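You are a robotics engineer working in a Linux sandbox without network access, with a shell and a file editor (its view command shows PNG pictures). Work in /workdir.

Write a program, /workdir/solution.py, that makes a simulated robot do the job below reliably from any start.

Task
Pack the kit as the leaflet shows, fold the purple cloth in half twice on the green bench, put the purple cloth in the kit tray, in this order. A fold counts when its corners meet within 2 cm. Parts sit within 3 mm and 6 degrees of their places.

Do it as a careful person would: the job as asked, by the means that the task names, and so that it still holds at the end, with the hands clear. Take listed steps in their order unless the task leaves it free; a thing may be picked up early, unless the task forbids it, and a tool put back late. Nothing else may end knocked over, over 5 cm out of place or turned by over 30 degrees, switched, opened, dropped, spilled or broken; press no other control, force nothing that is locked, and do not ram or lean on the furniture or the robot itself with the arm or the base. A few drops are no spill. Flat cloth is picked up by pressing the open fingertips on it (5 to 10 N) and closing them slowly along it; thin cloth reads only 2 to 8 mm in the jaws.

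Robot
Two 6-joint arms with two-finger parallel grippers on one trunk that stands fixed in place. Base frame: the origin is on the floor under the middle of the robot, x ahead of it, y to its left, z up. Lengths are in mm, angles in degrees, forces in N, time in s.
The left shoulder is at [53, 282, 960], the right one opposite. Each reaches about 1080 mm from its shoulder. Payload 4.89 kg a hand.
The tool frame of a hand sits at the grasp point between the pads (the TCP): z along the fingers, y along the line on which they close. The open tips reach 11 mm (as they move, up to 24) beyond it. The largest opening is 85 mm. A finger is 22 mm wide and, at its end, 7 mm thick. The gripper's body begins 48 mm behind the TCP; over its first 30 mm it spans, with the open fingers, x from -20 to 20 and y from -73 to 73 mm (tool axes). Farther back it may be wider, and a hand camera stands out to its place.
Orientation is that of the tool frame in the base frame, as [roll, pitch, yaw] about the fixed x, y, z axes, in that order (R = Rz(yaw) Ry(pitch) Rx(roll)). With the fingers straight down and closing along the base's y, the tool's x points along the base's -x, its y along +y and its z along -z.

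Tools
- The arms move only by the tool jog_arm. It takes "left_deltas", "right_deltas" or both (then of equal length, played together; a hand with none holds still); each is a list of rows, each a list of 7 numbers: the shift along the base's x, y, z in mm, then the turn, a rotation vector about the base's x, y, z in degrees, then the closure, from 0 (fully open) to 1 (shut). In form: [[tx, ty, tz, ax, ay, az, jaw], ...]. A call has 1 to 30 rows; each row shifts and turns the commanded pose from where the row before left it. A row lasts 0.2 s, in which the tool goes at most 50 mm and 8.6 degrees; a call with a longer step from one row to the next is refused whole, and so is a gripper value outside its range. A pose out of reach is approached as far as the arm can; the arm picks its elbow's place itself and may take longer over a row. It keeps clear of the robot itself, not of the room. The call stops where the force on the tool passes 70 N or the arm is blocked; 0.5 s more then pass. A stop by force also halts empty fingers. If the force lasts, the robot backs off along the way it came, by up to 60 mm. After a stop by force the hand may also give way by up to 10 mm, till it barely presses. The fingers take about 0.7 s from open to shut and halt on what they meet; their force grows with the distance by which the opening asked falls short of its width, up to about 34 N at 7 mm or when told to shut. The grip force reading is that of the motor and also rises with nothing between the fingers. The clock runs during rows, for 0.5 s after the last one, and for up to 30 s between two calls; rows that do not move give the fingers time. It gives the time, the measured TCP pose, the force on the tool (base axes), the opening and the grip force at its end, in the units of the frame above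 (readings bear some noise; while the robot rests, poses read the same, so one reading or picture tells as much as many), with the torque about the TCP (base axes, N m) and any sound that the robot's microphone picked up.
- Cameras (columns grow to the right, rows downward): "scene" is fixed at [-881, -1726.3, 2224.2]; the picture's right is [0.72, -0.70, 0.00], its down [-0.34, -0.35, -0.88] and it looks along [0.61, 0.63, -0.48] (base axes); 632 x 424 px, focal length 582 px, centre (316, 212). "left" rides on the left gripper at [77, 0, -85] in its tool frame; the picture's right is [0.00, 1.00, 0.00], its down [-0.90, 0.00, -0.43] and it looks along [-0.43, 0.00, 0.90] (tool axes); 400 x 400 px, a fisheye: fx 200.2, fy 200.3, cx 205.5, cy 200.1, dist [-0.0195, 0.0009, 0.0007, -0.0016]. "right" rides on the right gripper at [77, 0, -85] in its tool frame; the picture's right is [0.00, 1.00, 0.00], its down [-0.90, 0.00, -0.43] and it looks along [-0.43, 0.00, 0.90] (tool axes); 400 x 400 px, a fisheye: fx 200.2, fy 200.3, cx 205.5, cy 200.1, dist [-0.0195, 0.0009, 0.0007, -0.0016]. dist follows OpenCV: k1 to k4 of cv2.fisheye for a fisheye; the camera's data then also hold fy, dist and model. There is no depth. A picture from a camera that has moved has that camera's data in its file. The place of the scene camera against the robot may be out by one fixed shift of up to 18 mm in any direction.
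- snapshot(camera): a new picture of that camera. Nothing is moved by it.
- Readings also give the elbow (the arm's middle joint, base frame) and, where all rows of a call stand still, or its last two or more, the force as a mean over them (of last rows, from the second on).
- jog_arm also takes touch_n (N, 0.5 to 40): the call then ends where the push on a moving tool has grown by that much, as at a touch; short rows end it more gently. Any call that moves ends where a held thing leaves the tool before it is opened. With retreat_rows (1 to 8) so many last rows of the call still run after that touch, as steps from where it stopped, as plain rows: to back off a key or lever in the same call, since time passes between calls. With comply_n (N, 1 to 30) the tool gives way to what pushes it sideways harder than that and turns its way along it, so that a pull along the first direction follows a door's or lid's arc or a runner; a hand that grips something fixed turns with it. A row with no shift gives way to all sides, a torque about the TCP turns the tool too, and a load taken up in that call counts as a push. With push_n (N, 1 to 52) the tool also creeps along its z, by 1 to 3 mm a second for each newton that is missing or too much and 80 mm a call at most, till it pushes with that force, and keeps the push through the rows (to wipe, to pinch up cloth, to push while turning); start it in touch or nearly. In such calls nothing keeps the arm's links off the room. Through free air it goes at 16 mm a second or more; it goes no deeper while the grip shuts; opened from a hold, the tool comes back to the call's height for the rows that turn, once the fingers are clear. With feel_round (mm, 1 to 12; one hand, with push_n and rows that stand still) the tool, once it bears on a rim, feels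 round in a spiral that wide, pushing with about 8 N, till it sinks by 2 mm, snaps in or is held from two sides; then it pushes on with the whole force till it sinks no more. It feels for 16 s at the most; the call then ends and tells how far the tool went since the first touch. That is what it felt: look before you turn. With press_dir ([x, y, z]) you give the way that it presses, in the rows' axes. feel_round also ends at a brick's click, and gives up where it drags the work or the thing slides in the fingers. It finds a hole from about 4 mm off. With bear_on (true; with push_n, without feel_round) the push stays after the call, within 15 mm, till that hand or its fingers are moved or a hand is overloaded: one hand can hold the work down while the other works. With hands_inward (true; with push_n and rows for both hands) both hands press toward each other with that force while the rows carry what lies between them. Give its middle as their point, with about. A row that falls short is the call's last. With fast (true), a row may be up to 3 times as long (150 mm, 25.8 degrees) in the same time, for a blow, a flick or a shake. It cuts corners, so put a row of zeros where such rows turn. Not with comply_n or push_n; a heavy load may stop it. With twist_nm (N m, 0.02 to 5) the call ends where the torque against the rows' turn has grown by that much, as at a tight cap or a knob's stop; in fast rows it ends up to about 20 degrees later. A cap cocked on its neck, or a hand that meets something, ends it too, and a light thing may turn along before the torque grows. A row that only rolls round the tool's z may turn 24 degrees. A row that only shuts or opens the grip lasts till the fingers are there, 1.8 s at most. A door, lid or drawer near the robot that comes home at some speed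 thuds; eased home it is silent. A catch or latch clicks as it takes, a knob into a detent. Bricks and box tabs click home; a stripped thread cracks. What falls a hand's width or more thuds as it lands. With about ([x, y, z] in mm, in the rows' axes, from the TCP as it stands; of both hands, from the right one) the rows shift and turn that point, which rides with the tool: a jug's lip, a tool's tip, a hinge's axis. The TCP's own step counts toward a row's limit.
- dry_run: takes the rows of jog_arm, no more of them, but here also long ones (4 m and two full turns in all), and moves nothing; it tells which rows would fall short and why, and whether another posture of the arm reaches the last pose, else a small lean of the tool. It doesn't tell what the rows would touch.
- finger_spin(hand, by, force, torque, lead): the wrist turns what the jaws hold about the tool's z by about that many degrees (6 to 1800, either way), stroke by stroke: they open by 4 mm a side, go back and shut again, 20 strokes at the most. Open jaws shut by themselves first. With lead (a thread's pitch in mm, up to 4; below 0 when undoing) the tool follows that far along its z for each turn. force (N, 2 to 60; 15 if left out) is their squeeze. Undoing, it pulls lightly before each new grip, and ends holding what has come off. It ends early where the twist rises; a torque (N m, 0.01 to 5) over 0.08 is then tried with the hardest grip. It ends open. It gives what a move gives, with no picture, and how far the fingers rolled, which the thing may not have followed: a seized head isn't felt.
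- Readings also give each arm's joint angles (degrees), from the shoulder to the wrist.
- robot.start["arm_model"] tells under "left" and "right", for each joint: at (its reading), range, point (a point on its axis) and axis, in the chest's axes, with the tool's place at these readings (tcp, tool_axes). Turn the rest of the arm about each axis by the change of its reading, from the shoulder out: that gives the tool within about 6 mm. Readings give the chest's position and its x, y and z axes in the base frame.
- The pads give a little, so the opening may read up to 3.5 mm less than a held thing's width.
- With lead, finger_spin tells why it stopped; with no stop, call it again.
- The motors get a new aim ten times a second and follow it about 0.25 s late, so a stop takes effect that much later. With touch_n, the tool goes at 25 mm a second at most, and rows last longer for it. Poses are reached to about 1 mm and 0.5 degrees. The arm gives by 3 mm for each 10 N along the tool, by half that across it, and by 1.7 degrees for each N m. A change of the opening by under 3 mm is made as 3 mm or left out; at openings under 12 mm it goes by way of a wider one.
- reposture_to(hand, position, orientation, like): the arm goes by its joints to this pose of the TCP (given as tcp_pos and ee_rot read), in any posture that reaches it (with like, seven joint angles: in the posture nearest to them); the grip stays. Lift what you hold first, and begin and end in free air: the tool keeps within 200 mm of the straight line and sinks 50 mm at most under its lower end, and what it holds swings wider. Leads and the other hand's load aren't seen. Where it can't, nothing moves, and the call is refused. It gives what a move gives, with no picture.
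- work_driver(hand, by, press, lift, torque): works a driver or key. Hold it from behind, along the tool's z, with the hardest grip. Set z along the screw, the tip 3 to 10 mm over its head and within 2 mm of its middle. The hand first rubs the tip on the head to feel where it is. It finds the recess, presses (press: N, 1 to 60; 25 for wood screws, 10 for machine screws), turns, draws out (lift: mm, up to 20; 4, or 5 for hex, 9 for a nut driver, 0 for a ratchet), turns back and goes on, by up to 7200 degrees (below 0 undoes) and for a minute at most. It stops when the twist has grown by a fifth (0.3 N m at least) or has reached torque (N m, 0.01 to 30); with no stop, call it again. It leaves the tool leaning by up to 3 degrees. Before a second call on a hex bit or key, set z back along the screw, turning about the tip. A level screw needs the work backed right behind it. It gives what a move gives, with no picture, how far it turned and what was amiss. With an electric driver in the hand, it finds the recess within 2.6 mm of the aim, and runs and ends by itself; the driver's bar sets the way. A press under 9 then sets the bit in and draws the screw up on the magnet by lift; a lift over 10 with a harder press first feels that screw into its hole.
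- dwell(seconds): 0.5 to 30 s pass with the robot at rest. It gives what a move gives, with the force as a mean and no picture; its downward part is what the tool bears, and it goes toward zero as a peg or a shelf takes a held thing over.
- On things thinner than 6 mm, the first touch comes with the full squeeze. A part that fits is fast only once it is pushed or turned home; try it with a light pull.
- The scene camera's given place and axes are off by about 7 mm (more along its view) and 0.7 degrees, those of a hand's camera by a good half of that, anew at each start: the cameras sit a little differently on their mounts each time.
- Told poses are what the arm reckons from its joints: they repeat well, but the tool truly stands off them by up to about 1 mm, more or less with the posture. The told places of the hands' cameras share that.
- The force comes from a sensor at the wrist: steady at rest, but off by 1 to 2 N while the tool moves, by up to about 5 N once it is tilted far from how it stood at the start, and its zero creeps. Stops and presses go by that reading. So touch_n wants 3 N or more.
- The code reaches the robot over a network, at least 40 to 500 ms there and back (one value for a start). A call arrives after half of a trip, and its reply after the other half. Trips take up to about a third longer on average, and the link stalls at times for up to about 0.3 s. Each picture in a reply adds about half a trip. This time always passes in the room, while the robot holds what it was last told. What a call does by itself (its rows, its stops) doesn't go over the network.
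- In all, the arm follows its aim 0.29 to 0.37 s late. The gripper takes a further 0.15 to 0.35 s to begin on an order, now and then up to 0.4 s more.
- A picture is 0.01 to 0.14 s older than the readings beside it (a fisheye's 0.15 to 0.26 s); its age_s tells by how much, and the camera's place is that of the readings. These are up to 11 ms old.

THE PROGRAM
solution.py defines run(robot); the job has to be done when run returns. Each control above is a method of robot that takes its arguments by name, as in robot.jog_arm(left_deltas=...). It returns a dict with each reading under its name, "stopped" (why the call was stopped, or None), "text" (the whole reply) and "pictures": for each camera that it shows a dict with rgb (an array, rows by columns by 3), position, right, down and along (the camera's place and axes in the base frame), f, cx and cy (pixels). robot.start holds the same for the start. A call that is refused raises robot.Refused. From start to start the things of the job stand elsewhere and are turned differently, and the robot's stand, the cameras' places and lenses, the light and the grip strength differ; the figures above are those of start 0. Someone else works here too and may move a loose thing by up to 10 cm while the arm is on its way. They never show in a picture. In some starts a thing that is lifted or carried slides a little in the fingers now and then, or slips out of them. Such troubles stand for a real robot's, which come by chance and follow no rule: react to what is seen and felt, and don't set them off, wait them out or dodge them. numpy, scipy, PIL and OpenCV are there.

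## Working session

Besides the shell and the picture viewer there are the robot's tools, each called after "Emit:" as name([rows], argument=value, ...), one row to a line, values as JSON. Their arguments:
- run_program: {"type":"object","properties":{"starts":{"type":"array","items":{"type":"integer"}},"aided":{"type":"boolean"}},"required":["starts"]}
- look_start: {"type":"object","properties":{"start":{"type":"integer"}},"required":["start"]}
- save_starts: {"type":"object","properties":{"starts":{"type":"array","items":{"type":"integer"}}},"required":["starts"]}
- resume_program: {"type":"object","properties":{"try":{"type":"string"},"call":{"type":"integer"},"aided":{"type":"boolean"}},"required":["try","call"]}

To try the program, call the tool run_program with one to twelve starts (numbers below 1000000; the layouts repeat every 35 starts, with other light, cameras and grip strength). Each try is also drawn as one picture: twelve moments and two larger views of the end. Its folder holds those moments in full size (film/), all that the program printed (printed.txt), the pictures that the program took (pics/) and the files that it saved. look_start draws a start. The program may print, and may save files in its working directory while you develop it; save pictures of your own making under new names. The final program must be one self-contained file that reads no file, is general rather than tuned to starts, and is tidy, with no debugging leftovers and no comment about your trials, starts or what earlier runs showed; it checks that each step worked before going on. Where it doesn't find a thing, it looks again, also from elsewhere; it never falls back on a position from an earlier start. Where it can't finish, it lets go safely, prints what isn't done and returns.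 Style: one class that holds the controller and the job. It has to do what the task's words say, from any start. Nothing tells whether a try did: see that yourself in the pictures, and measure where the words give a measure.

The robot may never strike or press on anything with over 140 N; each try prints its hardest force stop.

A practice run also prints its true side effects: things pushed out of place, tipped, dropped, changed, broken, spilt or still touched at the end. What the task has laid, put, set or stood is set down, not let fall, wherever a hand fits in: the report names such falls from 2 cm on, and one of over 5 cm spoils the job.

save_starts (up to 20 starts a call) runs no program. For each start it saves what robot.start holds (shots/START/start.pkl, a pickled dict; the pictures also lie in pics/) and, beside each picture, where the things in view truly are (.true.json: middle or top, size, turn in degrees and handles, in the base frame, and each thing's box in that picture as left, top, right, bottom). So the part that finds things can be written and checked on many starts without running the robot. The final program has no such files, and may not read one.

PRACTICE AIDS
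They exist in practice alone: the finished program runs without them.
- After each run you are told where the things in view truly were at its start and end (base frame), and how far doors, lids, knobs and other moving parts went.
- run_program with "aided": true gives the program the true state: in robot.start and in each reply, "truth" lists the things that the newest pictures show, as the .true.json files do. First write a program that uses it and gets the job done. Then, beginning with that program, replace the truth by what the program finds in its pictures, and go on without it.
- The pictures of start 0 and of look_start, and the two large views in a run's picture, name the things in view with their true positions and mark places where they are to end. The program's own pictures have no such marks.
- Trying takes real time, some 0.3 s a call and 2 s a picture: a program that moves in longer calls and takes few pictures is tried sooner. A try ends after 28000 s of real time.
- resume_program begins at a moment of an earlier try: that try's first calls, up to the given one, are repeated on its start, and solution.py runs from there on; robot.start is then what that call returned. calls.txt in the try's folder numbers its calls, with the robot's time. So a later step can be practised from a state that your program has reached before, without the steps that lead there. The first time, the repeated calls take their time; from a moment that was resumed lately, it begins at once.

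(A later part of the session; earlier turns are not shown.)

```bash
cd /workdir && cat src/p7_cloth.py
```

```text
    # ------------------------------------------------------------------ handling the cloth

    @staticmethod
    def tips_at(point, axes, gap=None):
        """A hand's part of a leg that puts the middle of its shut fingertips at a point."""
        return np.asarray(point, float) - FINGER_TIP * axes[:, 2], axes, gap

    def lowest_tip_at(self, point, axes, gap=None):
        """As tips_at, but for the lower edge of the fingertips of a leaning hand."""
        return self.tips_at(point + 11 * np.clip(axes[2, 0] / 0.2, -1, 1) * axes[:, 0], axes, gap)

    def press(self, spots, gap, force, level):
        """Sets open fingertips down on the cloth; spots maps hands to (xy, axes)."""
        self.play(*({hand: self.lowest_tip_at(at(xy, z), axes, gap) for hand, (xy, axes) in spots.items()}
                    for z in (level + 45, level)), step=40)
        for _ in range(3):
            self.play({**dict.fromkeys(spots, (None, None, None)), "rows": 10}, push_n=force, press_dir=DOWNWARD)
            if all(self.reading[hand + "_contact_force"][2] > force - 4 for hand in spots):
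                break

    def pinch(self, spots, gap, level, rows):
        """Pinches the cloth up off the bench, and tells whether each hand has some of it."""
        self.press(spots, gap, 8, level)
        self.play({**dict.fromkeys(spots, (None, None, 0)), "rows": rows}, push_n=8, press_dir=DOWNWARD)
        self.play({**{hand: (self.pose(hand)[0] + 4 * UP, None, None) for hand in spots}, "rows": 3}, {"rows": 2})
        return self.has_cloth(*spots)

    def has_cloth(self, *hands):
        return all(0.7 < self.reading[hand + "_finger_gap"] < 15 for hand in hands)

    def unpinch(self, hands, gap):
        """Lets a pinched fold go and smooths it out."""
        self.play({**dict.fromkeys(hands, (None, None, None)), "rows": 6}, push_n=6, press_dir=DOWNWARD)
        self.play({**dict.fromkeys(hands, (None, None, gap)), "rows": 8}, push_n=6, press_dir=DOWNWARD)
        self.play({hand: (self.pose(hand)[0] + 70 * UP, None, None) for hand in hands}, step=20)

    def slide(self, start, yaw, path, end_yaw, level=CLOTH_TOP, gap=80):
        """Presses the left fingertips on the cloth and slides it along a path, turning it on the way."""
        self.go("left", at(start, 850), attitude(yaw, 0), gap)
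        self.press({"left": (start, attitude(yaw, 0))}, gap, 7, level)
        z = self.pose("left")[0][2]
        yaws = np.linspace(yaw, end_yaw, len(path) + 1)[1:]
        self.play(*({"left": (at(xy, z), attitude(way, 0), None)} for xy, way in zip(path, yaws)),
                  step=12, twist=3.5, push_n=7, press_dir=DOWNWARD)
        self.go("left", at(self.pose("left")[0], 800), step=40)

    def tray_wall(self):
        """How far to the left the tray reaches."""
        return self.on_tray(*(TRAY_HALF * [[1, 1], [1, -1], [-1, 1], [-1, -1]]).T)[:, 1].max()

    def first_fold_legs(self, spots, ahead):
        """The way of the pinched middle of the cloth: up till both halves hang, then down toward the robot."""
        across = np.cross(UP, at(ahead, 0))
        return [{hand: self.lowest_tip_at(at(xy + forward * ahead, BENCH + up), turn(across, -pitch) @ axes)
                 for hand, (xy, axes) in spots.items()}
                for forward, up, pitch in ((0, 20, 0), (10, 60, 8), (40, 145, 20), (40, 118, 20), (-20, 96, 30),
                                           (-85, 32, 45), (-105, 10, 45))]

    def plan_first_fold(self):
        """Where the cloth's middle is to lie, how it is to be turned, and how the right hand leans
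        to get to it over the packed tray."""
        best, shape = (-np.inf, None), self.hand_shape(32)
        for yaw, nearer, aside, lean in product((0, -10, -20), (0, 22), range(0, 72, 8), range(10, 50, 2)):
            ahead, left = heading(yaw), heading(yaw + 90)
            xy = np.array([self.edge + CLOTH / 2 + 5 - nearer, self.tray_wall() + 28 - CLOTH / 2 * ahead[1] + aside])
            axes = attitude(yaw + 90, lean, 180)
            cost = 0.02 * aside + 0.05 * lean + 0.25 * nearer - 0.3 * yaw
            if 10 - cost <= best[0]:
                continue
            poses = [self.lowest_tip_at(at(xy + forward * ahead, BENCH), axes) for forward in (0, 20)]
            poses += [leg["right"] for leg in self.first_fold_legs({"right": (xy, axes)}, ahead)]
            if all(self.in_reach("right", *pose[:2]) for pose in poses):
                worth = min(10, *(self.clearance(None, xy, pose[0] + shape @ pose[1].T) for pose in poses)) - cost
                if worth > best[0]:
                    best = (worth, (xy + (CLOTH / 2 - 14) * left, yaw, lean))
        if best[1] is None:
            raise Failure("the tray leaves no room to fold the cloth within reach")
        return best[1]

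    @staticmethod
    def yaw_of(corners):
        return bearing(corners[0] + corners[3] - corners[1] - corners[2]) - 90

    @staticmethod
    def sides_of(corners):
        """The lengths of the left, near, right and far side."""
        return np.linalg.norm(corners - np.roll(corners, 1, 0), axis=1)

    def pull_out(self, corners):
        """Draws a ridge out of the open cloth, by one end of the side that it has shortened."""
        sides = self.sides_of(corners)
        other, end = sorted(corners[[sides.argmin() - 1, sides.argmin()]], key=lambda xy: xy[1] - xy[0])
        start, yaw = end + 55 * unit(corners.mean(0) - end), self.yaw_of(corners)
        self.slide(start, yaw, [start + (CLOTH - sides.min() + 12) * unit(end - other)], yaw, gap=30)

    def lay_out(self, middle, yaw, near):
        """Slides the open cloth till it lies flat around a point, with its stripes along the first fold
        and turned as asked; gives its corners."""
        for _ in range(9):
            corners = self.see_cloth(near)
            near, now, sides = corners.mean(0), self.yaw_of(corners), self.sides_of(corners)
            if np.abs(sides - CLOTH).max() > 100:
                raise Failure("the cloth does not lie open")
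            if sides.min() < CLOTH - 14:
                self.note("ridge", "left", sides)
                self.pull_out(corners)
            elif not self.stripes_lie_across(corners):
                free = np.array([self.edge + 185, max(near[1], self.tray_wall() + 195)])
                self.slide(near, now - 45, [0.3 * near + 0.7 * free] + [free] * 4, 45, BENCH - 3)
                near = free
            elif np.linalg.norm(near - middle) > 9 or abs(now - yaw) > 4:
                self.slide(near - 60 * heading(now), now, [middle - 60 * heading(yaw)], yaw, BENCH - 3)
                near = middle
            else:
                return corners
        raise Failure("the cloth cannot be laid out for folding")

    def fold_once(self, near):
        """Pinches the cloth at both ends of its middle line, lifts it and lays it down doubled."""
        middle, turned, lean = self.plan_first_fold()
        for _ in range(3):
            corners = self.lay_out(middle, turned, near)
            yaw = self.yaw_of(corners)
            ahead, left = heading(yaw), heading(yaw + 90)
            spots = {"left": (corners[[0, 3]].mean(0) - 10 * left + 3 * ahead, attitude(yaw - 90, 8)),
                     "right": (corners[[1, 2]].mean(0) + 14 * left + 2 * ahead, attitude(yaw + 90, lean, 180))}
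            over = {hand: self.lowest_tip_at(at(xy, BENCH + 130), axes, 32) for hand, (xy, axes) in spots.items()}
            self.play({"left": (at(middle + [-20, 150], 920), attitude(-45, 0), None),
                       "right": ([640, 0, 970], attitude(60, lean, 180), None)}, over)
            if self.pinch(spots, 32, BENCH + 5, 6):
                legs = self.first_fold_legs(spots, ahead)
                self.play(legs[0], step=15)
                if self.halves_match(corners):
                    break
            self.unpinch(HANDS, 32)
            self.park("right")
            near = middle
        else:
            raise Failure("the cloth cannot be pinched up")
        self.play(*legs[1:3], step=15)
        self.probe("top1")
        self.play(*legs[3:], step=12)
        self.probe("down1")
        self.play({**dict.fromkeys(HANDS, (None, None, 16)), "rows": 2})
        self.play(*({hand: (self.pose(hand)[0] + at(-back * ahead, up), None, None) for hand in HANDS}
                    for back, up in ((25, 6), (40, 60), (40, 130))), step=15)
        self.park("right")
        strip = self.see_cloth(middle - 40 * ahead)
        if np.abs(self.sides_of(strip) - CLOTH * np.array([0.5, 1, 0.5, 1])).max() > 45:
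            raise Failure("the first fold has not come out right")
        return strip

    def halves_match(self, corners):
        """Whether each hand has drawn in the corners on both sides of its pinch by about as much."""
        yaw = self.yaw_of(corners)
        ahead = heading(yaw)
        for hand, pair in (("left", (0, 3)), ("right", (1, 2))):
            view = self.look(hand)
            ends = [self.see_corner(view, corners[k] + drawn * ahead, yaw + 135 + 90 * k)
                    for k, drawn in zip(pair, (15, -15))]
            uneven = 0 if any(end is None for end in ends) else (np.mean(ends, 0) - corners[[*pair]].mean(0)) @ ahead
            self.probe("half" + hand, uneven=uneven)
            if abs(uneven) > 6.5:
                return False
        return True

    def hang_over_edge(self, strip):
        """Turns the doubled cloth end on to the robot and slides that end over the bench's edge.

        Gives the lower left corner of the flap that hangs there and the far left corner on the bench.
        """
        x, wall = self.edge + CLOTH / 2 + 4, self.tray_wall()
        y = min(wall + 150, np.sqrt(1040 ** 2 - (self.edge + 120) ** 2) - 372)
        yaw = bearing(strip[3] - strip[2]) - 90
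        self.slide(strip[2:].mean(0) - 64 * heading(yaw), yaw - 90, [(x, wall + 160), (x, wall + 150), (x, y)], 0)
        strip = self.see_cloth((x, y))
        yaw = bearing(strip[3] - strip[0])
        start = strip[0] + (OVERHANG + 28) * heading(yaw) - 68 * heading(yaw + 90)
        self.slide(start, yaw, [(self.edge + 25, y)], 0)
        view = self.look_from("left", (self.edge + 130, y + 30, 955), attitude(0, 0))
        far = self.see_corner(view, np.array([self.edge + CLOTH - OVERHANG, y + CLOTH / 4]), 45)
        flap = self.see_flap(y + CLOTH / 4)
        if far is None or flap is None or abs(far[0] - self.edge - CLOTH + OVERHANG) > 12:
            raise Failure("the cloth does not hang over the bench's edge as it should")
        return flap, far

    @staticmethod
    def sideways(hand, inward, lean, roll):
        """Tool axes for a hand that points at the cloth from its own side, mirrored for the other hand."""
        return attitude(-SIDE[hand] * inward, lean, ROLL[hand] + SIDE[hand] * roll)

    def take_flap(self, ys, z):
        """Closes both hands on the hanging flap by its faces, each from its own side."""
        gaps = {"left": 48, "right": 66}

        def leg(back, out, shut=False):
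            poses = {}
            for hand in HANDS:
                axes = self.sideways(hand, 52, 80, 14)
                point = np.array([self.edge + 36.4 - 0.633 * gaps[hand], ys[hand] + SIDE[hand] * out, z])
                poses[hand] = self.tips_at(point - back * axes[:, 2], axes, 0 if shut else gaps[hand])
            return poses

        self.play(*({"right": ([560, -50, 950], attitude(60, 20, roll), None)} for roll in (-60, 60)),
                  {"left": ([self.edge - 40, ys["left"] + 120, 850], self.sideways("left", 52, 35, 0), gaps["left"]),
                   "right": ([self.edge - 60, ys["right"] - 160, 860], self.sideways("right", 52, 40, 45), gaps["right"])},
                  leg(70, 14), step=30)
        for _ in range(3):
            self.play(leg(25, 12), step=30)
            self.play(leg(-3, 0), step=10, touch_n=8)
            self.reading = self.robot.dwell(seconds=0.5)
            self.play({**leg(0, 0, shut=True), "rows": 6}, {"rows": 3})
            if self.has_cloth(*HANDS):
                return
            self.play({**leg(0, 0), "rows": 5})
            z += 5
        raise Failure("the hanging end of the cloth cannot be taken")

    def fold_twice(self, strip):
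        """Takes the doubled cloth by its near end and turns that over onto the far end."""
        flap, far = self.hang_over_edge(strip)
        ys = {"left": flap - 26, "right": flap - 106}
        z = BENCH - max(52, CLOTH - 12 - (far[0] - self.edge))
        self.take_flap(ys, z)
        self.probe("took")
        lowest = {"left": 0, "right": BENCH + (46 if ys["right"] - self.tray_wall() < 90 else 21)}

        def leg(x, level, roll, share, slack):
            return {hand: self.tips_at(
                [x, ys[hand] - SIDE[hand] * slack, max(level, lowest[hand] * (share > 0.5))],
                self.sideways(hand, 52 + share * {"left": 23, "right": 6}[hand], 80 - 32 * min(1, 1.3 * share),
                              min(roll, {"left": 255, "right": 260}[hand]))) for hand in HANDS}

        crease = far[0] - CLOTH / 2 - 2
        self.play(leg(self.edge - 22, z + 6, 34, 0, 3.6), leg(self.edge - 30, BENCH - 5, 90, 0.1, 12),
                  leg(self.edge - 22, BENCH + 35, 135, 0.2, 12), leg(self.edge + 15, BENCH + 75, 165, 0.35, 12),
                  leg(crease, BENCH + 98, 185, 0.5, 12), step=12)
        seen = self.see_corner(self.look("left"), far - [8, 0], 45)       # the far end gives a little
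        far = far - [8, 0] if seen is None else seen
        self.probe("up", far=far, flap=flap)
        shift = far[1] - 32 - ys["left"]
        ys = {hand: y + shift for hand, y in ys.items()}
        self.play(leg(crease + 65, BENCH + 65, 215, 0.8, 9.6), leg(far[0] - 28, BENCH + 32, 270, 1, 4.8),
                  leg(far[0] - 20, BENCH + 14, 270, 1, 2), step=10)
        self.probe("laid")
        self.play({**dict.fromkeys(HANDS, (None, None, 14)), "rows": 3})
        self.probe("open")
        self.play(*({hand: (self.pose(hand)[0] + [10, SIDE[hand] * out, up], None, None) for hand in HANDS}
                    for out, up in ((24, 6), (44, 60))), step=8)
        self.play({"left": ([self.edge + 100, ys["left"] + 20, 880], self.sideways("left", 30, 20, 100), None),
                   "right": ([600, -50, 950], attitude(60, 20, -90), None)})
        square = self.see_cloth(far - CLOTH / 4, 190)
        if np.abs(self.sides_of(square) - CLOTH / 2).max() > 28:
            raise Failure("the second fold has not come out right")
        return square

    def fold_cloth(self):
        near = self.see_cloth().mean(0)
        self.find_edge(near[1])
        self.square = self.fold_twice(self.fold_once(near))

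    def offer_corner(self, square, way):
        """Turns the folded cloth and slides it till its loose corners stick out over the bench's edge.

        They now point along the bearing way; it gives their place at the end.
        """
        wanted = np.array([self.edge - CORNER_OUT, max(square[:, 1].mean(), self.tray_wall() + 150) + 60])
        for _ in range(5):
            middle = square.mean(0)
            out = max(square - middle, key=lambda out: out @ heading(way))
            spin = (CORNER_WAY - bearing(out) + 180) % 360 - 180
            if abs(spin) < 10 and abs((middle + out - wanted)[0]) < 5:
                return middle + out
            end = wanted - np.linalg.norm(out) * heading(CORNER_WAY)
            if abs(spin) > 25:      # turn it first, while the bench bears all of it
                end[0] = self.edge + 130
            self.slide(middle, -spin / 2, [end] * (3 if abs(spin) > 25 else 1), spin / 2)
            square, way = self.see_cloth(end, 190), CORNER_WAY
            self.probe("edge", want=wanted, seen=square)
        raise Failure("the folded cloth does not slide to the bench's edge")

    def take_corner(self, corner):
        """Closes the level left hand on the corners that stick out, one finger below and one above."""
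        axes, ahead = attitude(-50, 78, 90), heading(-50)
        tip = corner + (self.edge - 10.5 - corner[0]) / ahead[0] * ahead

        def leg(back, up, gap=None):
            return {"left": self.tips_at(at(tip - back * ahead, BENCH + up), axes, gap)}

        self.play({"left": (at(tip - 90 * ahead, 860), attitude(-50, 30, 45), 44)}, leg(70, 40), leg(55, -6), step=30)
        self.play(leg(0, -6), step=10)
        self.play({**leg(0, 4, 0), "rows": 8}, {"rows": 3})
        self.probe("pinched")
        if not self.has_cloth("left"):
            self.play({**leg(0, -6, 44), "rows": 5}, leg(55, -6), leg(70, 40), step=15)
            self.go("left", at(tip, 900), attitude(-30, 10, 20))
            return False
        self.play(*({"left": self.tips_at(at(tip + forward * heading(CORNER_WAY - 180), BENCH + up),
                                          attitude(-50, lean, 90))}
                    for forward, up, lean in ((5, 35, 60), (50, 110, 25), (85, 175, 10), (85, 240, 10))), step=14)
        return True

    def lay_in_tray(self):
        """Lets the hanging cloth down into the compartment, far corner first, and draws it out flat."""
        yaw = bearing(self.tray_axes[0]) % 180 - 90
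        diagonal, toward = heading(yaw - 45), yaw - 45 - 50 - (CORNER_WAY - 180)
        end = self.on_tray(0, COMPARTMENT_V) + 4 * heading(yaw) - 18 * heading(yaw + 90) - 70 * diagonal

        def leg(xy, up):
            poses = [self.tips_at(at(xy, TRAY_FLOOR + up), attitude(toward, lean, 90)) for lean in range(self.v["L"], 50, 3)]
            return {"left": next((pose for pose in poses if self.in_reach("left", *pose[:2])), poses[-1])}

        self.play({**leg(end + 70 * diagonal, 235), "right": ([600, -250, 950], None, None)}, step=25)
        if not self.has_cloth("left"):
            raise Failure("the cloth has slipped from the fingers")
        self.play(leg(end + 145 * diagonal, 170), step=14)
        self.play(*(leg(end + forward * diagonal, up)
                    for forward, up in ((112, 148), (62, 113), (26, 74), (2, 35), (0, 10))), step=10)
        self.probe("down")
        self.go("left", gap=self.v["rel"], rows=5)
        self.play(*(leg(end - back * heading(toward), up) for back, up in self.v["wd"]), step=6)

    def stow_cloth(self):
        """Takes the folded cloth by its four loose corners, so that they stay together,
        and lays it into the tray's compartment."""
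        self.find_tray("left")
        square, way = self.square, 45
        for _ in range(3):
            if self.take_corner(self.offer_corner(square, way)):
                break
            square, way = self.see_cloth(square.mean(0), 190), CORNER_WAY
        else:
            raise Failure("the folded cloth cannot be taken")
        self.lay_in_tray()
        middle = self.on_tray(0, COMPARTMENT_V)
        view = self.look_from("left", at(middle, 950), attitude(-20, 12))
        lying = self.cloth_corners(view, middle, 170, TRAY_FLOOR + 5)
        if lying is None or (np.abs((lying - middle) @ self.tray_axes.T) > COMPARTMENT_HALF + 10).any():
            raise Failure("the cloth does not lie in the compartment")
```

```bash
cd /workdir && cat src/dbg.py src/x1.py; cat tools/lg.py; cat tools/q.py; cat tools/va.py
```

```text
import pickle, traceback
class Spy:
    def __init__(s, robot): s.r = robot; s.start = robot.start; s.Refused = robot.Refused; s.truth = {}; s.n = 0; s.calls = 0; s.take(robot.start)
    def take(s, r):
        for t in r.get('truth') or []:
            s.truth[t['name'] + ('^' if 'top' in t else '')] = t
    def __getattr__(s, k):
        f = getattr(s.r, k)
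        def g(**kw):
            r = f(**kw); s.take(r); s.last = r; s.calls += 1
            if r.get('stopped') and ('left the tool' not in r['stopped'] or 'right hand' in r['stopped']) and 'as much as was asked' not in r['stopped'] and 'it sank' not in r['stopped']: print(f' #{s.calls} STOP', r['stopped'][11:60], end=' ')
            if any('reach' in x for x in r): print(f'#{s.calls} REACH', end=' ')
            if k == 'jog_arm':
                for x in r:
                    if 'sound' in x or 'heard' in x or 'microph' in x: print(f'   #{s.calls}', x, str(r[x])[:80])
            return r
        return g
class Dev(KitPacker):
    def look(s, hand):
        v = super().look(hand); r = s.robot; r.n += 1
        import sys
        fr = sys._getframe(1); fr = fr.f_back if fr.f_code.co_name == 'look_from' else fr
        d = dict(v.lens); d.update(cam=hand, tag=fr.f_code.co_name, truth=r.last.get('truth'), mount=s.mount[hand], call=r.calls,
                                   read={k: x for k, x in s.reading.items() if k not in ('pictures', 'truth', 'text', 'arm_model')})
        pickle.dump(d, open(f'v{r.n:03d}_{hand}_{d["tag"]}.pkl', 'wb'))
        return v
    def note(s, tag, hand, v):
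        if v is None or np.abs(v).max() > 2.5:
            print(f' #{s.robot.calls}', tag, I(v), *([s.dbg] if tag == 'down' else []), end=' ')
    def calibrate(s, hand):
        super().calibrate(hand); t = s.robot.truth.get('kit tray')
    def pack_part(s, part):
        print(f'{part.kind[0]}{part.slot}', end=''); super().pack_part(part)
    def find_again(s, part):
        print('AGAIN', s.robot.n, end=' '); super().find_again(part); print(part.xy.round(), end=' ')
def run(robot):
    d = Dev(Spy(robot))
    try: d.work()
    except Exception: print(traceback.format_exc()[-700:])
def I(v): return None if v is None else np.round(v).astype(int).tolist()
def spread(C): return int(round(np.linalg.norm(C[:, None] - C, axis=-1).max()))
class Dev2(Dev):
    def C(s):
        t = s.robot.truth.get('purple cloth'); return None if t is None else np.array(t['own_corners'])
    def stow_cloth(s):
        super().stow_cloth(); s.prc('f3')
    def prc(s, tag):
        C = s.C()
        if C is not None: M = C - C.mean(0); print('\n ', tag, spread(C), 'x', I(M[:, 0]), 'y', I(M[:, 1]), 'z', I(C[:, 2] - 741), end=' ')
    def find_edge(s, y):
        super().find_edge(y); t = s.robot.truth.get('green bench^'); print('edge', t and round(s.edge - t['top'][0] + 283, 1), end=' ')
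    def plan_first_fold(s):
        r = super().plan_first_fold(); print('plan', round(r[0][1] - s.tray_wall()), round(r[0][0] - s.edge), r[1:], end=' '); return r
    def lay_out(s, *a):
        c = super().lay_out(*a); C = s.C(); print('flat', C is not None and I((c - C[:, :2]).mean(0)), end=' '); return c
    def halves_match(s, spots, corners, ahead):
        if SAVE: s.look('left'); s.look('right')
        return super().halves_match(spots, corners, ahead)
    def fold_once(s, near):
        c = super().fold_once(near); C = s.C()
        if C is not None: print('\n  f1', I((C[0] - C[3])[:2]), I((C[1] - C[2])[:2]), end=' ')
        return c
    def see_flap(s, y):
        c = super().see_flap(y); C = s.C(); print('flap', c is not None and C is not None and round(c - C[[0, 3], 1].mean(), 1), end=' '); return c
    def see_corner(s, view, near, way):
        c = super().see_corner(view, near, way); C = s.C(); print('far', c is not None and C is not None and I(c - C[1:3, :2].mean(0)), end=' '); return c
    def fold_twice(s, strip):
        c = super().fold_twice(strip); s.prc('f2'); C = s.C(); print('seen', C is not None and I(c[3] - C[:, :2].mean(0)), end=''); return c
    def cloth_only(s):
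        s.calibrate('left')
        s.play({"left": ([600, 520, 1030], attitude(0, 0), None), "right": ([700, -220, 1000], attitude(-70, 0), None)}, {"right": ([600, -150, 960], attitude(50, 20, 180), None)})
        s.leaflet_foot = 980; s.fold_cloth(); s.stow_cloth()
SAVE = True; MODE = 'work'
def run(robot):
    d = Dev2(Spy(robot))
    try: getattr(d, MODE)()
    except Exception: print(traceback.format_exc()[-500:])
import os, json
DEF = dict(full=1, spin=1, pats=[], L=15, rel=16, wd=[(24, 22), (30, 70)], spy=0)
def variant():
    for f in sorted(os.listdir('/workdir/tmp/q')):
        try: os.rename('/workdir/tmp/q/'+f,'/workdir/tmp/qd/'+f)
        except OSError as e: continue
        v = json.load(open('/workdir/tmp/qd/'+f)); return {**DEF, **v}
    return DEF
LOG = {}
class X(Dev2):
    def C(s):
        C = super().C(); return None if C is None else np.roll(C, s.v['spin'], 0)
    def rec(s, tag, **k):
        t = s.robot.truth.get('purple cloth')
        if tag in LOG: old = LOG.pop(tag); LOG[tag + '_' + str(old['call'])] = old
        LOG[tag] = dict(C=s.C(), t=t, L=s.pose('left'), R=s.pose('right'), gap=[s.reading[h + '_finger_gap'] for h in HANDS], E=s.edge, tray=(s.tray_middle, s.tray_axes), call=s.robot.calls, mount=s.mount['left'], **k)
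        pickle.dump(LOG, open('log.pkl', 'wb'))
    def probe(s, tag, **k):
        if tag not in ('up', 'top1', 'down1', 'before', 'edge', 'open', 'halfleft', 'halfright') or s.v['spy']: s.look('left')
        if s.v['spy'] and tag in ('edge', 'in', 'pinched', 'hang'):
            if tag == 'edge': c = at(k['want'], 745); s.go('right', c + [-70, -150, 60], attitude(60, 62, 180), 85)
            s.look('right')
        s.rec(tag, **k)
    def prc(s, tag, **k): s.rec(tag, **k); print(tag, spread(s.C()), end=' ')
    def see_flap(s, y):
        c = KitPacker.see_flap(s, y); s.rec('flap', seen=c); return c
    def halves_match(s, *a): return KitPacker.halves_match(s, *a)
    def see_corner(s, *a): return KitPacker.see_corner(s, *a)
    def calibrate(s, h): KitPacker.calibrate(s, h)
    def find_edge(s, y): KitPacker.find_edge(s, y)
    def plan_first_fold(s): return KitPacker.plan_first_fold(s)
    def lay_out(s, *a):
        c = KitPacker.lay_out(s, *a); s.rec('flat', seen=c); return c
    def fold_once(s, near):
        c = KitPacker.fold_once(s, near); s.rec('f1', seen=c); return c
    def fold_twice(s, strip):
        c = KitPacker.fold_twice(s, strip); s.prc('f2', seen=c); return c
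    def pat(s, i, s0, s1, g0, g1, f):
        C = s.C(); k = C[:, :2].mean(0); D = unit(k - s.robot.truth['purple cloth']['centre'][:2]); A = attitude(bearing(D), 0)
        s.press({'left': (k - s0 * D, A)}, g0, f, TRAY_FLOOR + 8)
        p = s.pose('left')[0]
        if s1 != s0 or g0 != g1: s.go('left', p + at((s0 - s1) * D, 0), None, g1, rows=8, push_n=f, press_dir=DOWNWARD)
        s.go('left', s.pose('left')[0] + 50 * UP, step=15)
        s.look_from('left', at(k - 60 * D, 930), A); s.prc(f'pat{i}')
    def cloth_only(s):
        LOG['v'] = s.v
        s.calibrate('left')
        s.play({"left": ([600, 520, 1030], attitude(0, 0), None), "right": ([700, -220, 1000], attitude(-70, 0), None)}, {"right": ([600, -150, 960], attitude(50, 20, 180), None)})
        s.leaflet_foot = 980; s.fold_cloth(); s.stow_cloth()
        for i, v in enumerate(s.v['pats']): s.pat(i, *v)
SAVE = False
def resumed(d, robot):
    import glob
    for f in glob.glob('/workdir/runs/05[4-9]_*/log.pkl') + glob.glob('/workdir/runs/0[6-9]*/log.pkl'):
        L = pickle.load(open(f, 'rb'))
        if 'f2' in L and 'seen' in L['f2'] and np.allclose(L['f2']['L'][0], robot.start['left_tcp_pos'], atol=0.3):
            g = L['f2']; d.edge = g['E']; d.tray_middle, d.tray_axes = g['tray']; d.square = g['seen']; d.leaflet_foot = 980
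            d.mount['left'] = g.get('mount') if 'mount' in g else pickle.load(open(sorted(glob.glob(f[:-7] + 'v*see_cloth.pkl'))[-1], 'rb'))['mount']
            d.gap = {h: min(85, robot.start[h + '_finger_gap']) for h in HANDS}; LOG['v'] = d.v; LOG['f2'] = {k: x for k, x in g.items() if k != 'seen'}
            return True
def run(robot):
    d = X(Spy(robot)); d.v = variant()
    try:
        if robot.start['time'] < 1 and d.v['full']: LOG['v'] = d.v; d.work()
        elif robot.start['time'] < 1: d.cloth_only()
        else: assert resumed(d, robot); d.stow_cloth()
    except Exception: print(traceback.format_exc()[-300:])
import sys,glob,pickle,numpy as np
def I(v): return ' '.join(f'{x:.0f}' for x in np.ravel(v)).replace('-0 ','0 ')
def sp(C): return np.linalg.norm(C[:,None]-C,axis=-1).max()
def logs(r):
    for f in sorted(glob.glob(f'/workdir/runs/{r}_*/log.pkl')): yield f.split('/')[-2].replace('start',''),pickle.load(open(f,'rb'))
def tip(P): return P[0]+24*P[1][:,2]
def dtz(g):
    C=g['C']; M=C-C.mean(0); D=C[:,:2].mean(0)-g['t']['centre'][:2]; D/=np.linalg.norm(D); T=np.array([-D[1],D[0]])
    return f"{sp(C):.0f} D[{I(M[:,:2]@D)}] T[{I(M[:,:2]@T)}] z[{I(C[:,2]-C[:,2].min())}]"
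def diffv(L,all_):
    return {k:v for k,v in L['v'].items() if any(o['v'].get(k)!=v for o in all_)}
if __name__=='__main__':
    A=[x for r in sys.argv[2:] for x in logs(r)]
    for n,L in A:
        o=[n,str(diffv(L,[l for _,l in A])).replace("'",'').replace(': ','=')]
        try:
          if sys.argv[1]=='fold':
            o+=['gaps',I(10*np.array(L['top1']['gap']+L['down1']['gap']))] if 'top1' in L else []
            o+=['half',I([L[k]['uneven'] for k in L if k.startswith('half')])]
            C=L['f1']['C']; o+=['f1',I((C[0]-C[3])[:2]),'|',I((C[1]-C[2])[:2])]
            C=L['flap']['C']; o+=['| flap err',I(L['flap']['seen']-C[3,1])]
            g=L['took']; C=g['C']; o+=['| took',I(C[[0,3]].mean(0)-tip(g['L']))]
            g=L['up']; C=g['C']; o+=['| up',I(C[[0,3]].mean(0)-tip(g['L'])),'ferr',I(g['far']-C[1:3,:2].mean(0))]; far=C[1:3,:2].mean(0)
            g=L['laid']; C=g['C']; t=tip(g['L']); o+=['| laid',I(C[[0,3]].mean(0)-t),'fmov',I(C[1:3,:2].mean(0)-far)]
            for k in ('open','f2'): C=L[k]['C']; o+=['|',k,I(C[[0,3]].mean(0)-t)]
            o+=['| top-bot',I((C[[0,3]].mean(0)-C[1:3].mean(0))[:2]),'03',I(C[0]-C[3]),'12',I(C[1]-C[2]),'=',I(sp(C))]
          else:
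            for k in L:
                if k in ('f2','f3') or k.startswith('pat'): o+=[k,dtz(L[k]),'|']
                elif k in ('down','open2'): o+=[k[:3],I(sp(L[k]['C'])),'|']
                elif k in ('edge','in','pinched'): g=L[k]; C=g['C']; o+=[k[:3],I(sp(C)),'at',I(C.mean(0)-(np.r_[g['want'],740] if k=='edge' else tip(g['L']))),*(['gap',f"{g['gap'][0]:.1f}"] if k=='pinched' else []),'|']
            if 'f3' in L: g=L['f3']; m,AX=g['tray']; K=(np.array(g['t']['corners'])[:,:2]-m)@AX.T+[0,59]; o+=['len',I(np.linalg.norm(g['C'][:,:2].mean(0)-g['t']['centre'][:2])),'top',I(g['t']['top_z']-745),'uv',I(K.min(0)),I(K.max(0))]
        except KeyError as e: o+=['no',str(e)]
        print(*o)
import sys,json,time
for i,a in enumerate(sys.argv[1:]): json.dump(eval(a),open(f'/workdir/tmp/q/{int(time.time())}_{i:02d}.json','w'))
import sys,glob; sys.path[:0]=['/workdir/tools']
from geo import *; from mont import mont
# va.py dir cols scale [tags] : all pictures of a try
ims=[];labs=[]
for f in sorted(glob.glob(f'/workdir/runs/{sys.argv[1]}/v*.pkl')):
    if sys.argv[4:] and not any(t in f for t in sys.argv[4:]): continue
    p=load(f); im=p['rgb']
    if p['cam']=='scene':
        c=project(p,[680,330,780]).astype(int); im=cv2.resize(im[c[1]-45:c[1]+45,c[0]-45:c[0]+45],(400,400),interpolation=cv2.INTER_CUBIC)
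    ims.append(im); labs.append(f.split('/')[-1][1:-4])
mont(ims,'/workdir/tmp/a.png',int(sys.argv[2]),float(sys.argv[3]),labels=labs)
```

```bash
cd /workdir && python - <<'E'
import re
p='src/p7_cloth.py'; s=open(p).read()
s=s.replace('range(self.v["L"], 50, 3)','range(15, 50, 3)').replace('gap=self.v["rel"]','gap=16').replace('in self.v["wd"])','in ((24, 22), (30, 70)))')
open(p,'w').write(s)
E
cat > clean.sh <<'E'
#!/bin/bash
cd /workdir; cat src/p[0-9]*.py | grep -v -E '^\s*self\.(note|probe)\(|^\s*self\.dbg = ' > solution.py; python -m py_compile solution.py && wc -l solution.py; grep -n -E 'self\.v\[|dbg|probe|note\(' solution.py
E
chmod +x clean.sh; ./clean.sh; python tools/lg.py fold 058; python tools/lg.py carry 058
```

```text
1296 solution.py
058_36 {rel=12, wd=[(24, 22), (30, 70)]} gaps 20 25 20 25 half 0 1 f1 4 -7 | 3 -10 | flap err 2 | took -21 20 -16 | up -3 11 31 ferr 6 3 | laid 16 20 21 fmov 0 0 | open 17 21 15 | f2 20 30 -13 | top-bot 5 -4 03 2 7 0 12 10 4 -1 = 11
058_39 {rel=16, wd=[[16, 30], [20, 70]]} gaps 16 16 16 16 half 1 0 f1 1 -6 | 4 -7 | flap err 1 | took -19 18 -12 | up -4 11 26 ferr 1 3 | laid 11 18 19 fmov 0 0 | open 21 17 8 | f2 23 22 -12 | top-bot 4 -9 03 0 2 1 12 7 2 -1 = 12
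058_46 {rel=16, wd=[(24, 22), (30, 70)]} gaps 16 16 16 16 half 1 -0 f1 0 -4 | 3 -6 | flap err 2 | took -19 17 -14 | up -4 10 27 ferr 2 3 | laid 13 18 19 fmov 0 -0 | open 19 19 12 | f2 21 27 -10 | top-bot 3 -4 03 -2 3 1 12 8 2 -1 = 9
058_47 {rel=16, wd=[(24, 22), (30, 70)]} gaps 20 17 20 17 half -2 1 f1 7 -15 | -1 -15 | flap err 1 | took -24 21 -15 | up -4 14 31 ferr 9 1 | laid 13 22 22 fmov 0 0 | open 18 22 13 | f2 16 30 -10 | top-bot 6 -2 03 -12 25 5 12 18 0 0 = 28
058_50 {rel=16, wd=[(24, 22), (30, 70)]} gaps 17 17 17 17 half 2 1 f1 2 -6 | 3 -9 | flap err 1 | took -21 20 -13 | up -4 13 29 ferr 4 3 | laid 12 20 21 fmov 1 1 | open 17 21 12 | f2 16 30 -9 | top-bot -2 -2 03 -2 6 2 12 9 3 -1 = 10
058_53 {rel=16, wd=[(24, 22), (30, 70)]} gaps 17 17 17 17 half 2 0 f1 3 -6 | 2 -7 | flap err -1 | took -23 21 -15 | up -4 12 32 ferr 4 1 | laid 14 21 23 fmov 2 1 | open 17 25 18 | f2 18 38 -12 | top-bot 0 4 03 3 0 0 12 9 2 -1 = 9
058_54 {rel=16, wd=[(24, 22), (30, 70)]} gaps 16 16 16 16 half 2 -1 f1 2 -6 | 4 -9 | flap err 0 | took -21 20 -14 | up -5 13 30 ferr 4 2 | laid 13 21 21 fmov 0 -0 | open 20 19 12 | f2 23 28 -13 | top-bot 8 -4 03 1 2 0 12 8 3 -1 = 12
058_55 {rel=16, wd=[(24, 22), (30, 70)]} gaps 15 15 15 15 half 0 0 f1 2 -6 | 2 -9 | flap err 1 | took -22 20 -16 | up -3 11 31 ferr 2 -2 | laid 15 20 21 fmov 0 2 | open 18 24 16 | f2 18 37 -11 | top-bot 0 -2 03 1 3 0 12 9 1 -1 = 9
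058_58 {rel=16, wd=[[16, 30], [20, 70]]} gaps 16 16 16 16 half 1 -1 f1 4 -5 | 3 -10 | flap err -1 | took -24 21 -14 | up -5 13 32 ferr 4 3 | laid 14 22 24 fmov 0 0 | open 17 25 17 | f2 19 34 -11 | top-bot 4 2 03 2 2 1 12 9 2 -1 = 10
058_64 {rel=16, wd=[(24, 22), (30, 70)]} gaps 16 19 19 19 half 2 1 f1 4 -6 | 4 -10 | flap err -0 | took -22 21 -13 | up -5 14 29 ferr 5 2 | laid 12 21 22 fmov 0 0 | open 20 22 13 | f2 17 33 -10 | top-bot 2 2 03 -1 6 1 12 10 3 -1 = 10
058_66 {rel=12, wd=[(24, 22), (30, 70)]} gaps 19 19 19 19 half 0 -1 f1 1 -5 | 3 -8 | flap err -1 | took -23 20 -14 | up -6 12 31 ferr 3 4 | laid 14 20 22 fmov 0 0 | open 16 23 17 | f2 18 36 -12 | top-bot 1 7 03 4 1 0 12 8 3 -1 = 11
058_67 {rel=16, wd=[(24, 22), (30, 70)]} gaps 19 19 19 19 half 2 -0 f1 3 -6 | 3 -8 | flap err 1 | took -20 18 -14 | up -4 11 29 ferr 5 2 | laid 14 19 20 fmov 0 0 | open 16 21 15 | f2 14 31 -11 | top-bot 0 -0 03 1 1 1 12 8 2 -1 = 8
058_36 {rel=12, wd=[(24, 22), (30, 70)]} f2 11 D[4 4 -6 -3] T[-1 1 5 -5] z[1 0 1 1] | edg 13 at 6 -6 -5 | pin 14 at -12 15 4 gap 2.8 | dow 13 | f3 14 D[4 6 -6 -5] T[4 -4 2 -2] z[0 0 1 1] | len 75 top 23 uv -93 -63 58 75
058_39 {rel=16, wd=[[16, 30], [20, 70]]} f2 12 D[-1 5 -2 -2] T[-4 3 6 -6] z[1 0 1 0] | edg 16 at 4 -1 -12 | pin 16 at -16 13 4 gap 2.9 | dow 18 | f3 13 D[-1 5 -5 1] T[2 2 4 -8] z[3 0 1 2] | len 80 top 25 uv -81 -71 65 69
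058_46 {rel=16, wd=[(24, 22), (30, 70)]} f2 9 D[0 4 -4 -0] T[-1 0 4 -4] z[3 0 1 2] | edg 13 at 5 -4 -14 | pin 12 at -16 16 4 gap 2.9 | dow 11 | f3 15 D[-5 6 -1 1] T[0 4 4 -8] z[7 0 3 5] | len 78 top 22 uv -72 -70 52 61
058_47 {rel=16, wd=[(24, 22), (30, 70)]} f2 28 D[6 5 -8 -3] T[10 -3 9 -16] z[5 0 0 0] | edg 27 at 9 0 -8 | pin 26 at -11 17 4 gap 2.9 | dow 27 | f3 25 D[7 8 -8 -7] T[12 -8 5 -9] z[0 0 1 5] | len 78 top 20 uv -85 -63 63 70
058_50 {rel=16, wd=[(24, 22), (30, 70)]} f2 10 D[0 5 -3 -2] T[3 -2 2 -3] z[5 0 1 3] | edg 15 at 5 -3 -4 | pin 9 at -13 19 5 gap 2.7 | dow 9 | f3 20 D[-5 12 -1 -6] T[7 -5 -1 -0] z[2 0 0 1] | len 80 top 27 uv -74 -65 62 74
058_53 {rel=16, wd=[(24, 22), (30, 70)]} f2 9 D[2 2 -5 0] T[0 -4 1 2] z[1 0 1 1] | edg 12 at 6 -5 -8 | pin 11 at -12 18 5 gap 2.8 | dow 9 | f3 10 D[1 4 -5 1] T[4 -4 0 -0] z[2 0 1 2] | len 81 top 28 uv -85 -62 59 74
058_54 {rel=16, wd=[(24, 22), (30, 70)]} f2 12 D[3 2 -5 0] T[-3 2 6 -4] z[0 0 1 0] | edg 12 at 4 -6 -7 | pin 14 at -15 15 4 gap 2.8 | dow 14 | f3 12 D[5 5 -7 -3] T[0 -2 3 -0] z[0 0 1 2] | len 76 top 25 uv -91 -66 60 71
058_55 {rel=16, wd=[(24, 22), (30, 70)]} f2 9 D[1 4 -3 -2] T[0 -2 4 -1] z[2 0 1 2] | edg 11 at 7 -4 -7 | pin 9 at -12 15 4 gap 3.0 | dow 9 | f3 13 D[1 7 -2 -5] T[4 -5 1 -0] z[4 0 1 3] | len 78 top 24 uv -86 -63 64 74
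058_58 {rel=16, wd=[[16, 30], [20, 70]]} f2 10 D[3 2 -6 1] T[0 -2 3 -1] z[2 0 1 1] | edg 12 at 8 -3 -8 | pin 12 at -11 14 4 gap 2.8 | dow 12 | f3 11 D[2 4 -6 -0] T[6 -4 1 -3] z[2 0 1 2] | len 80 top 25 uv -83 -60 61 75
058_64 {rel=16, wd=[(24, 22), (30, 70)]} f2 10 D[3 3 -6 -0] T[2 -2 3 -3] z[4 0 1 3] | edg 14 at 8 -3 -4 | pin 16 at -10 17 4 gap 2.9 | dow 15 | f3 13 D[4 7 -5 -6] T[5 -5 1 -1] z[1 0 1 2] | len 77 top 26 uv -83 -60 59 72
058_66 {rel=12, wd=[(24, 22), (30, 70)]} f2 11 D[5 1 -7 1] T[1 -4 0 3] z[1 0 1 1] | edg 13 at 8 -5 -4 | pin 14 at -10 14 4 gap 2.9 | dow 15 | f3 15 D[3 4 -6 -2] T[7 -8 -4 5] z[1 0 1 1] | len 77 top 19 uv -58 -74 87 60
058_67 {rel=16, wd=[(24, 22), (30, 70)]} f2 8 D[0 4 -3 -1] T[0 -2 2 0] z[3 0 1 2] | edg 10 at 5 -2 -6 | pin 8 at -13 12 4 gap 3.2 | dow 10 | f3 10 D[-1 6 -2 -3] T[3 -3 1 -1] z[4 0 1 3] | len 78 top 25 uv -80 -64 64 65
```

Emit:
run_program(starts=[70,71,72])

```text
start 70: the program ran to its end; ended at 718 s after 441 calls; force stops 0; side effects: none; picture: runs/059_start70/film.png
truly, at the start (base frame, mm): kit tray middle [782.0, 114.0, 769.0], turned -85.0 degrees; short black spool middle [793.0, -98.0, 766.0], turned 95.0 degrees; short red spool middle [838.0, -203.0, 766.0], turned -81.0 degrees; short teal spool middle [898.0, -148.0, 766.0], turned 91.0 degrees; short purple spool middle [854.0, -48.0, 766.0], turned 89.0 degrees; short white spool middle [606.0, -250.0, 766.0], turned 70.0 degrees; yellow bead tube middle [650.0, -166.0, 768.0], turned -62.0 degrees; pink bead tube middle [778.0, -299.0, 768.0], turned 33.0 degrees; blue bead tube middle [736.0, -190.0, 768.0], turned -5.0 degrees; orange bead tube middle [874.0, -300.0, 768.0], turned 96.0 degrees; green bead tube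 middle [889.0, -236.0, 768.0], turned 24.0 degrees; purple cloth middle [805.0, 388.0, 741.0], its own corners [[689.0, 545.0, 741.0], [650.0, 287.0, 741.0], [910.0, 244.0, 741.0], [950.0, 498.0, 741.0]], 100% lying open; green bench top [875.0, 310.0, 740.0], turned -90.0 degrees; kit tray top [724.0, 109.0, 745.0], turned -85.0 degrees
truly, at the end (base frame, mm): kit tray middle [781.0, 117.0, 769.0], turned -85.0 degrees; short black spool middle [884.0, 211.0, 790.0], turned 90.0 degrees; short red spool middle [888.0, 169.0, 790.0], turned -26.0 degrees; short teal spool middle [892.0, 128.0, 790.0], turned 106.0 degrees; short purple spool middle [896.0, 86.0, 790.0], turned 109.0 degrees; short white spool middle [900.0, 44.0, 790.0], turned 95.0 degrees; yellow bead tube middle [823.0, 206.0, 773.0], turned -49.0 degrees; pink bead tube middle [826.0, 164.0, 773.0], turned 48.0 degrees; blue bead tube middle [830.0, 121.0, 773.0], turned 11.0 degrees; orange bead tube middle [834.0, 80.0, 773.0], turned 111.0 degrees; green bead tube middle [838.0, 38.0, 773.0], turned 39.0 degrees; purple cloth middle [717.0, 116.0, 751.0], its own corners [[647.0, 163.0, 746.0], [650.0, 156.0, 747.0], [651.0, 165.0, 749.0], [648.0, 153.0, 748.0]], 27% lying open; green bench top [875.0, 310.0, 740.0], turned -90.0 degrees; kit tray top [722.0, 112.0, 745.0], turned -85.0 degrees; class kit leaflet middle [1053.0, -50.0, 873.0], turned -90.0 degrees
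The kit is packed, and the folded cloth lies in the tray.

start 71: the program ran to its end; ended at 786 s after 441 calls; force stops 0; side effects: none; picture: runs/059_start71/film.png
truly, at the start (base frame, mm): kit tray middle [843.0, 102.0, 769.0], turned -89.0 degrees; short black spool middle [767.0, -217.0, 766.0], turned 97.0 degrees; short red spool middle [715.0, -76.0, 766.0], turned 35.0 degrees; short teal spool middle [851.0, -225.0, 766.0], turned 170.0 degrees; short purple spool middle [852.0, -59.0, 766.0], turned -93.0 degrees; short white spool middle [896.0, -139.0, 766.0], turned 13.0 degrees; yellow bead tube middle [943.0, -86.0, 768.0], turned 76.0 degrees; pink bead tube middle [680.0, -253.0, 768.0], turned -59.0 degrees; blue bead tube middle [693.0, -130.0, 768.0], turned -16.0 degrees; orange bead tube middle [941.0, -188.0, 768.0], turned -2.0 degrees; green bead tube middle [706.0, -196.0, 768.0], turned -98.0 degrees; purple cloth middle [845.0, 407.0, 741.0], its own corners [[691.0, 527.0, 741.0], [721.0, 269.0, 742.0], [984.0, 294.0, 741.0], [955.0, 551.0, 741.0]], 100% lying open; green bench top [925.0, 310.0, 740.0], turned -90.0 degrees; kit tray top [784.0, 101.0, 745.0], turned -89.0 degrees
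truly, at the end (base frame, mm): kit tray middle [841.0, 103.0, 769.0], turned -89.0 degrees; short black spool middle [952.0, 188.0, 790.0], turned 52.0 degrees; short red spool middle [952.0, 147.0, 790.0], turned 19.0 degrees; short teal spool middle [953.0, 105.0, 790.0], turned 170.0 degrees; short purple spool middle [953.0, 62.0, 790.0], turned -63.0 degrees; short white spool middle [954.0, 21.0, 790.0], turned 62.0 degrees; yellow bead tube middle [889.0, 188.0, 773.0], turned 76.0 degrees; pink bead tube middle [890.0, 146.0, 773.0], turned -55.0 degrees; blue bead tube middle [892.0, 103.0, 773.0], turned -43.0 degrees; orange bead tube middle [891.0, 61.0, 773.0], turned 8.0 degrees; green bead tube middle [893.0, 19.0, 773.0], turned -88.0 degrees; purple cloth middle [676.0, 384.0, 741.0], its own corners [[620.0, 418.0, 696.0], [617.0, 412.0, 707.0], [624.0, 434.0, 706.0], [616.0, 429.0, 709.0]], 28% lying open; green bench top [925.0, 310.0, 740.0], turned -90.0 degrees; kit tray top [782.0, 102.0, 745.0], turned -89.0 degrees
Not done: putting the cloth in the tray (the folded cloth does not slide to the bench's edge).

start 72: the program ran to its end; ended at 638 s after 443 calls; force stops 0; side effects: none; picture: runs/059_start72/film.png
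truly, at the start (base frame, mm): kit tray middle [779.0, 111.0, 769.0], turned -90.0 degrees; short black spool middle [657.0, -135.0, 766.0], turned 152.0 degrees; short red spool middle [830.0, -135.0, 766.0], turned 54.0 degrees; short teal spool middle [713.0, -239.0, 766.0], turned 142.0 degrees; short purple spool middle [772.0, -304.0, 766.0], turned 49.0 degrees; short white spool middle [888.0, -219.0, 766.0], turned -55.0 degrees; yellow bead tube middle [823.0, -55.0, 768.0], turned -22.0 degrees; pink bead tube middle [740.0, -141.0, 768.0], turned -60.0 degrees; blue bead tube middle [841.0, -277.0, 768.0], turned 10.0 degrees; orange bead tube middle [790.0, -188.0, 768.0], turned 4.0 degrees; green bead tube middle [869.0, -40.0, 768.0], turned 72.0 degrees; purple cloth middle [847.0, 415.0, 741.0], its own corners [[726.0, 568.0, 741.0], [695.0, 310.0, 741.0], [956.0, 272.0, 741.0], [988.0, 529.0, 741.0]], 100% lying open; green bench top [875.0, 310.0, 740.0], turned -90.0 degrees; kit tray top [720.0, 111.0, 745.0], turned -90.0 degrees
truly, at the end (base frame, mm): kit tray middle [779.0, 112.0, 769.0], turned -90.0 degrees; short black spool middle [891.0, 195.0, 790.0], turned 131.0 degrees; short red spool middle [891.0, 153.0, 790.0], turned 69.0 degrees; short teal spool middle [891.0, 111.0, 790.0], turned 167.0 degrees; short purple spool middle [891.0, 69.0, 790.0], turned 70.0 degrees; short white spool middle [891.0, 28.0, 790.0], turned -25.0 degrees; yellow bead tube middle [831.0, 196.0, 773.0], turned 21.0 degrees; pink bead tube middle [829.0, 154.0, 773.0], turned -37.0 degrees; blue bead tube middle [830.0, 111.0, 773.0], turned 20.0 degrees; orange bead tube middle [829.0, 70.0, 773.0], turned 14.0 degrees; green bead tube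 middle [828.0, 28.0, 773.0], turned 67.0 degrees; purple cloth middle [627.0, 395.0, 740.0], its own corners [[577.0, 437.0, 697.0], [572.0, 432.0, 705.0], [569.0, 443.0, 705.0], [567.0, 435.0, 704.0]], 27% lying open; green bench top [875.0, 310.0, 740.0], turned -90.0 degrees; kit tray top [720.0, 112.0, 745.0], turned -90.0 degrees
Not done: putting the cloth in the tray (the folded cloth does not slide to the bench's edge).
```

```bash
cd /workdir && ls runs/059_start71 runs/059_start71/pics | tail -30; tail -40 runs/059_start71/calls.txt | cut -c1-220
```

```text
376_left.json
376_left.png
385_left.json
385_left.png
387_right.json
387_right.png
397_left.json
397_left.png
407_left.json
407_left.png
416_left.json
416_left.png
419_left.json
419_left.png
429_left.json
429_left.png
437_left.json
437_left.png
440_left.json
440_left.png
451_left.json
451_left.png
460_left.json
460_left.png
470_left.json
470_left.png
479_left.json
479_left.png
489_left.json
489_left.png
402 723.4 s jog_arm
403 725.0 s jog_arm
404 728.1 s jog_arm
405 730.7 s jog_arm
406 732.2 s jog_arm
407 733.8 s jog_arm
408 735.2 s jog_arm
409 736.5 s dwell
410 736.9 s snapshot
411 739.3 s jog_arm
412 741.0 s jog_arm
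413 744.0 s jog_arm
414 745.2 s jog_arm
415 746.6 s jog_arm
416 748.1 s jog_arm
417 749.5 s jog_arm
418 750.9 s dwell
419 751.2 s snapshot
420 753.5 s jog_arm
421 755.2 s jog_arm
422 758.2 s jog_arm
423 759.4 s jog_arm
424 760.9 s jog_arm
425 762.5 s jog_arm
426 763.9 s jog_arm
427 765.2 s dwell
428 765.6 s snapshot
429 767.9 s jog_arm
430 769.8 s jog_arm
431 772.8 s jog_arm
432 774.0 s jog_arm
433 775.4 s jog_arm
434 776.6 s jog_arm
435 778.2 s jog_arm
436 779.7 s jog_arm
437 781.0 s dwell
438 781.4 s snapshot
439 782.8 s jog_arm
440 784.5 s jog_arm
441 786.1 s jog_arm
```

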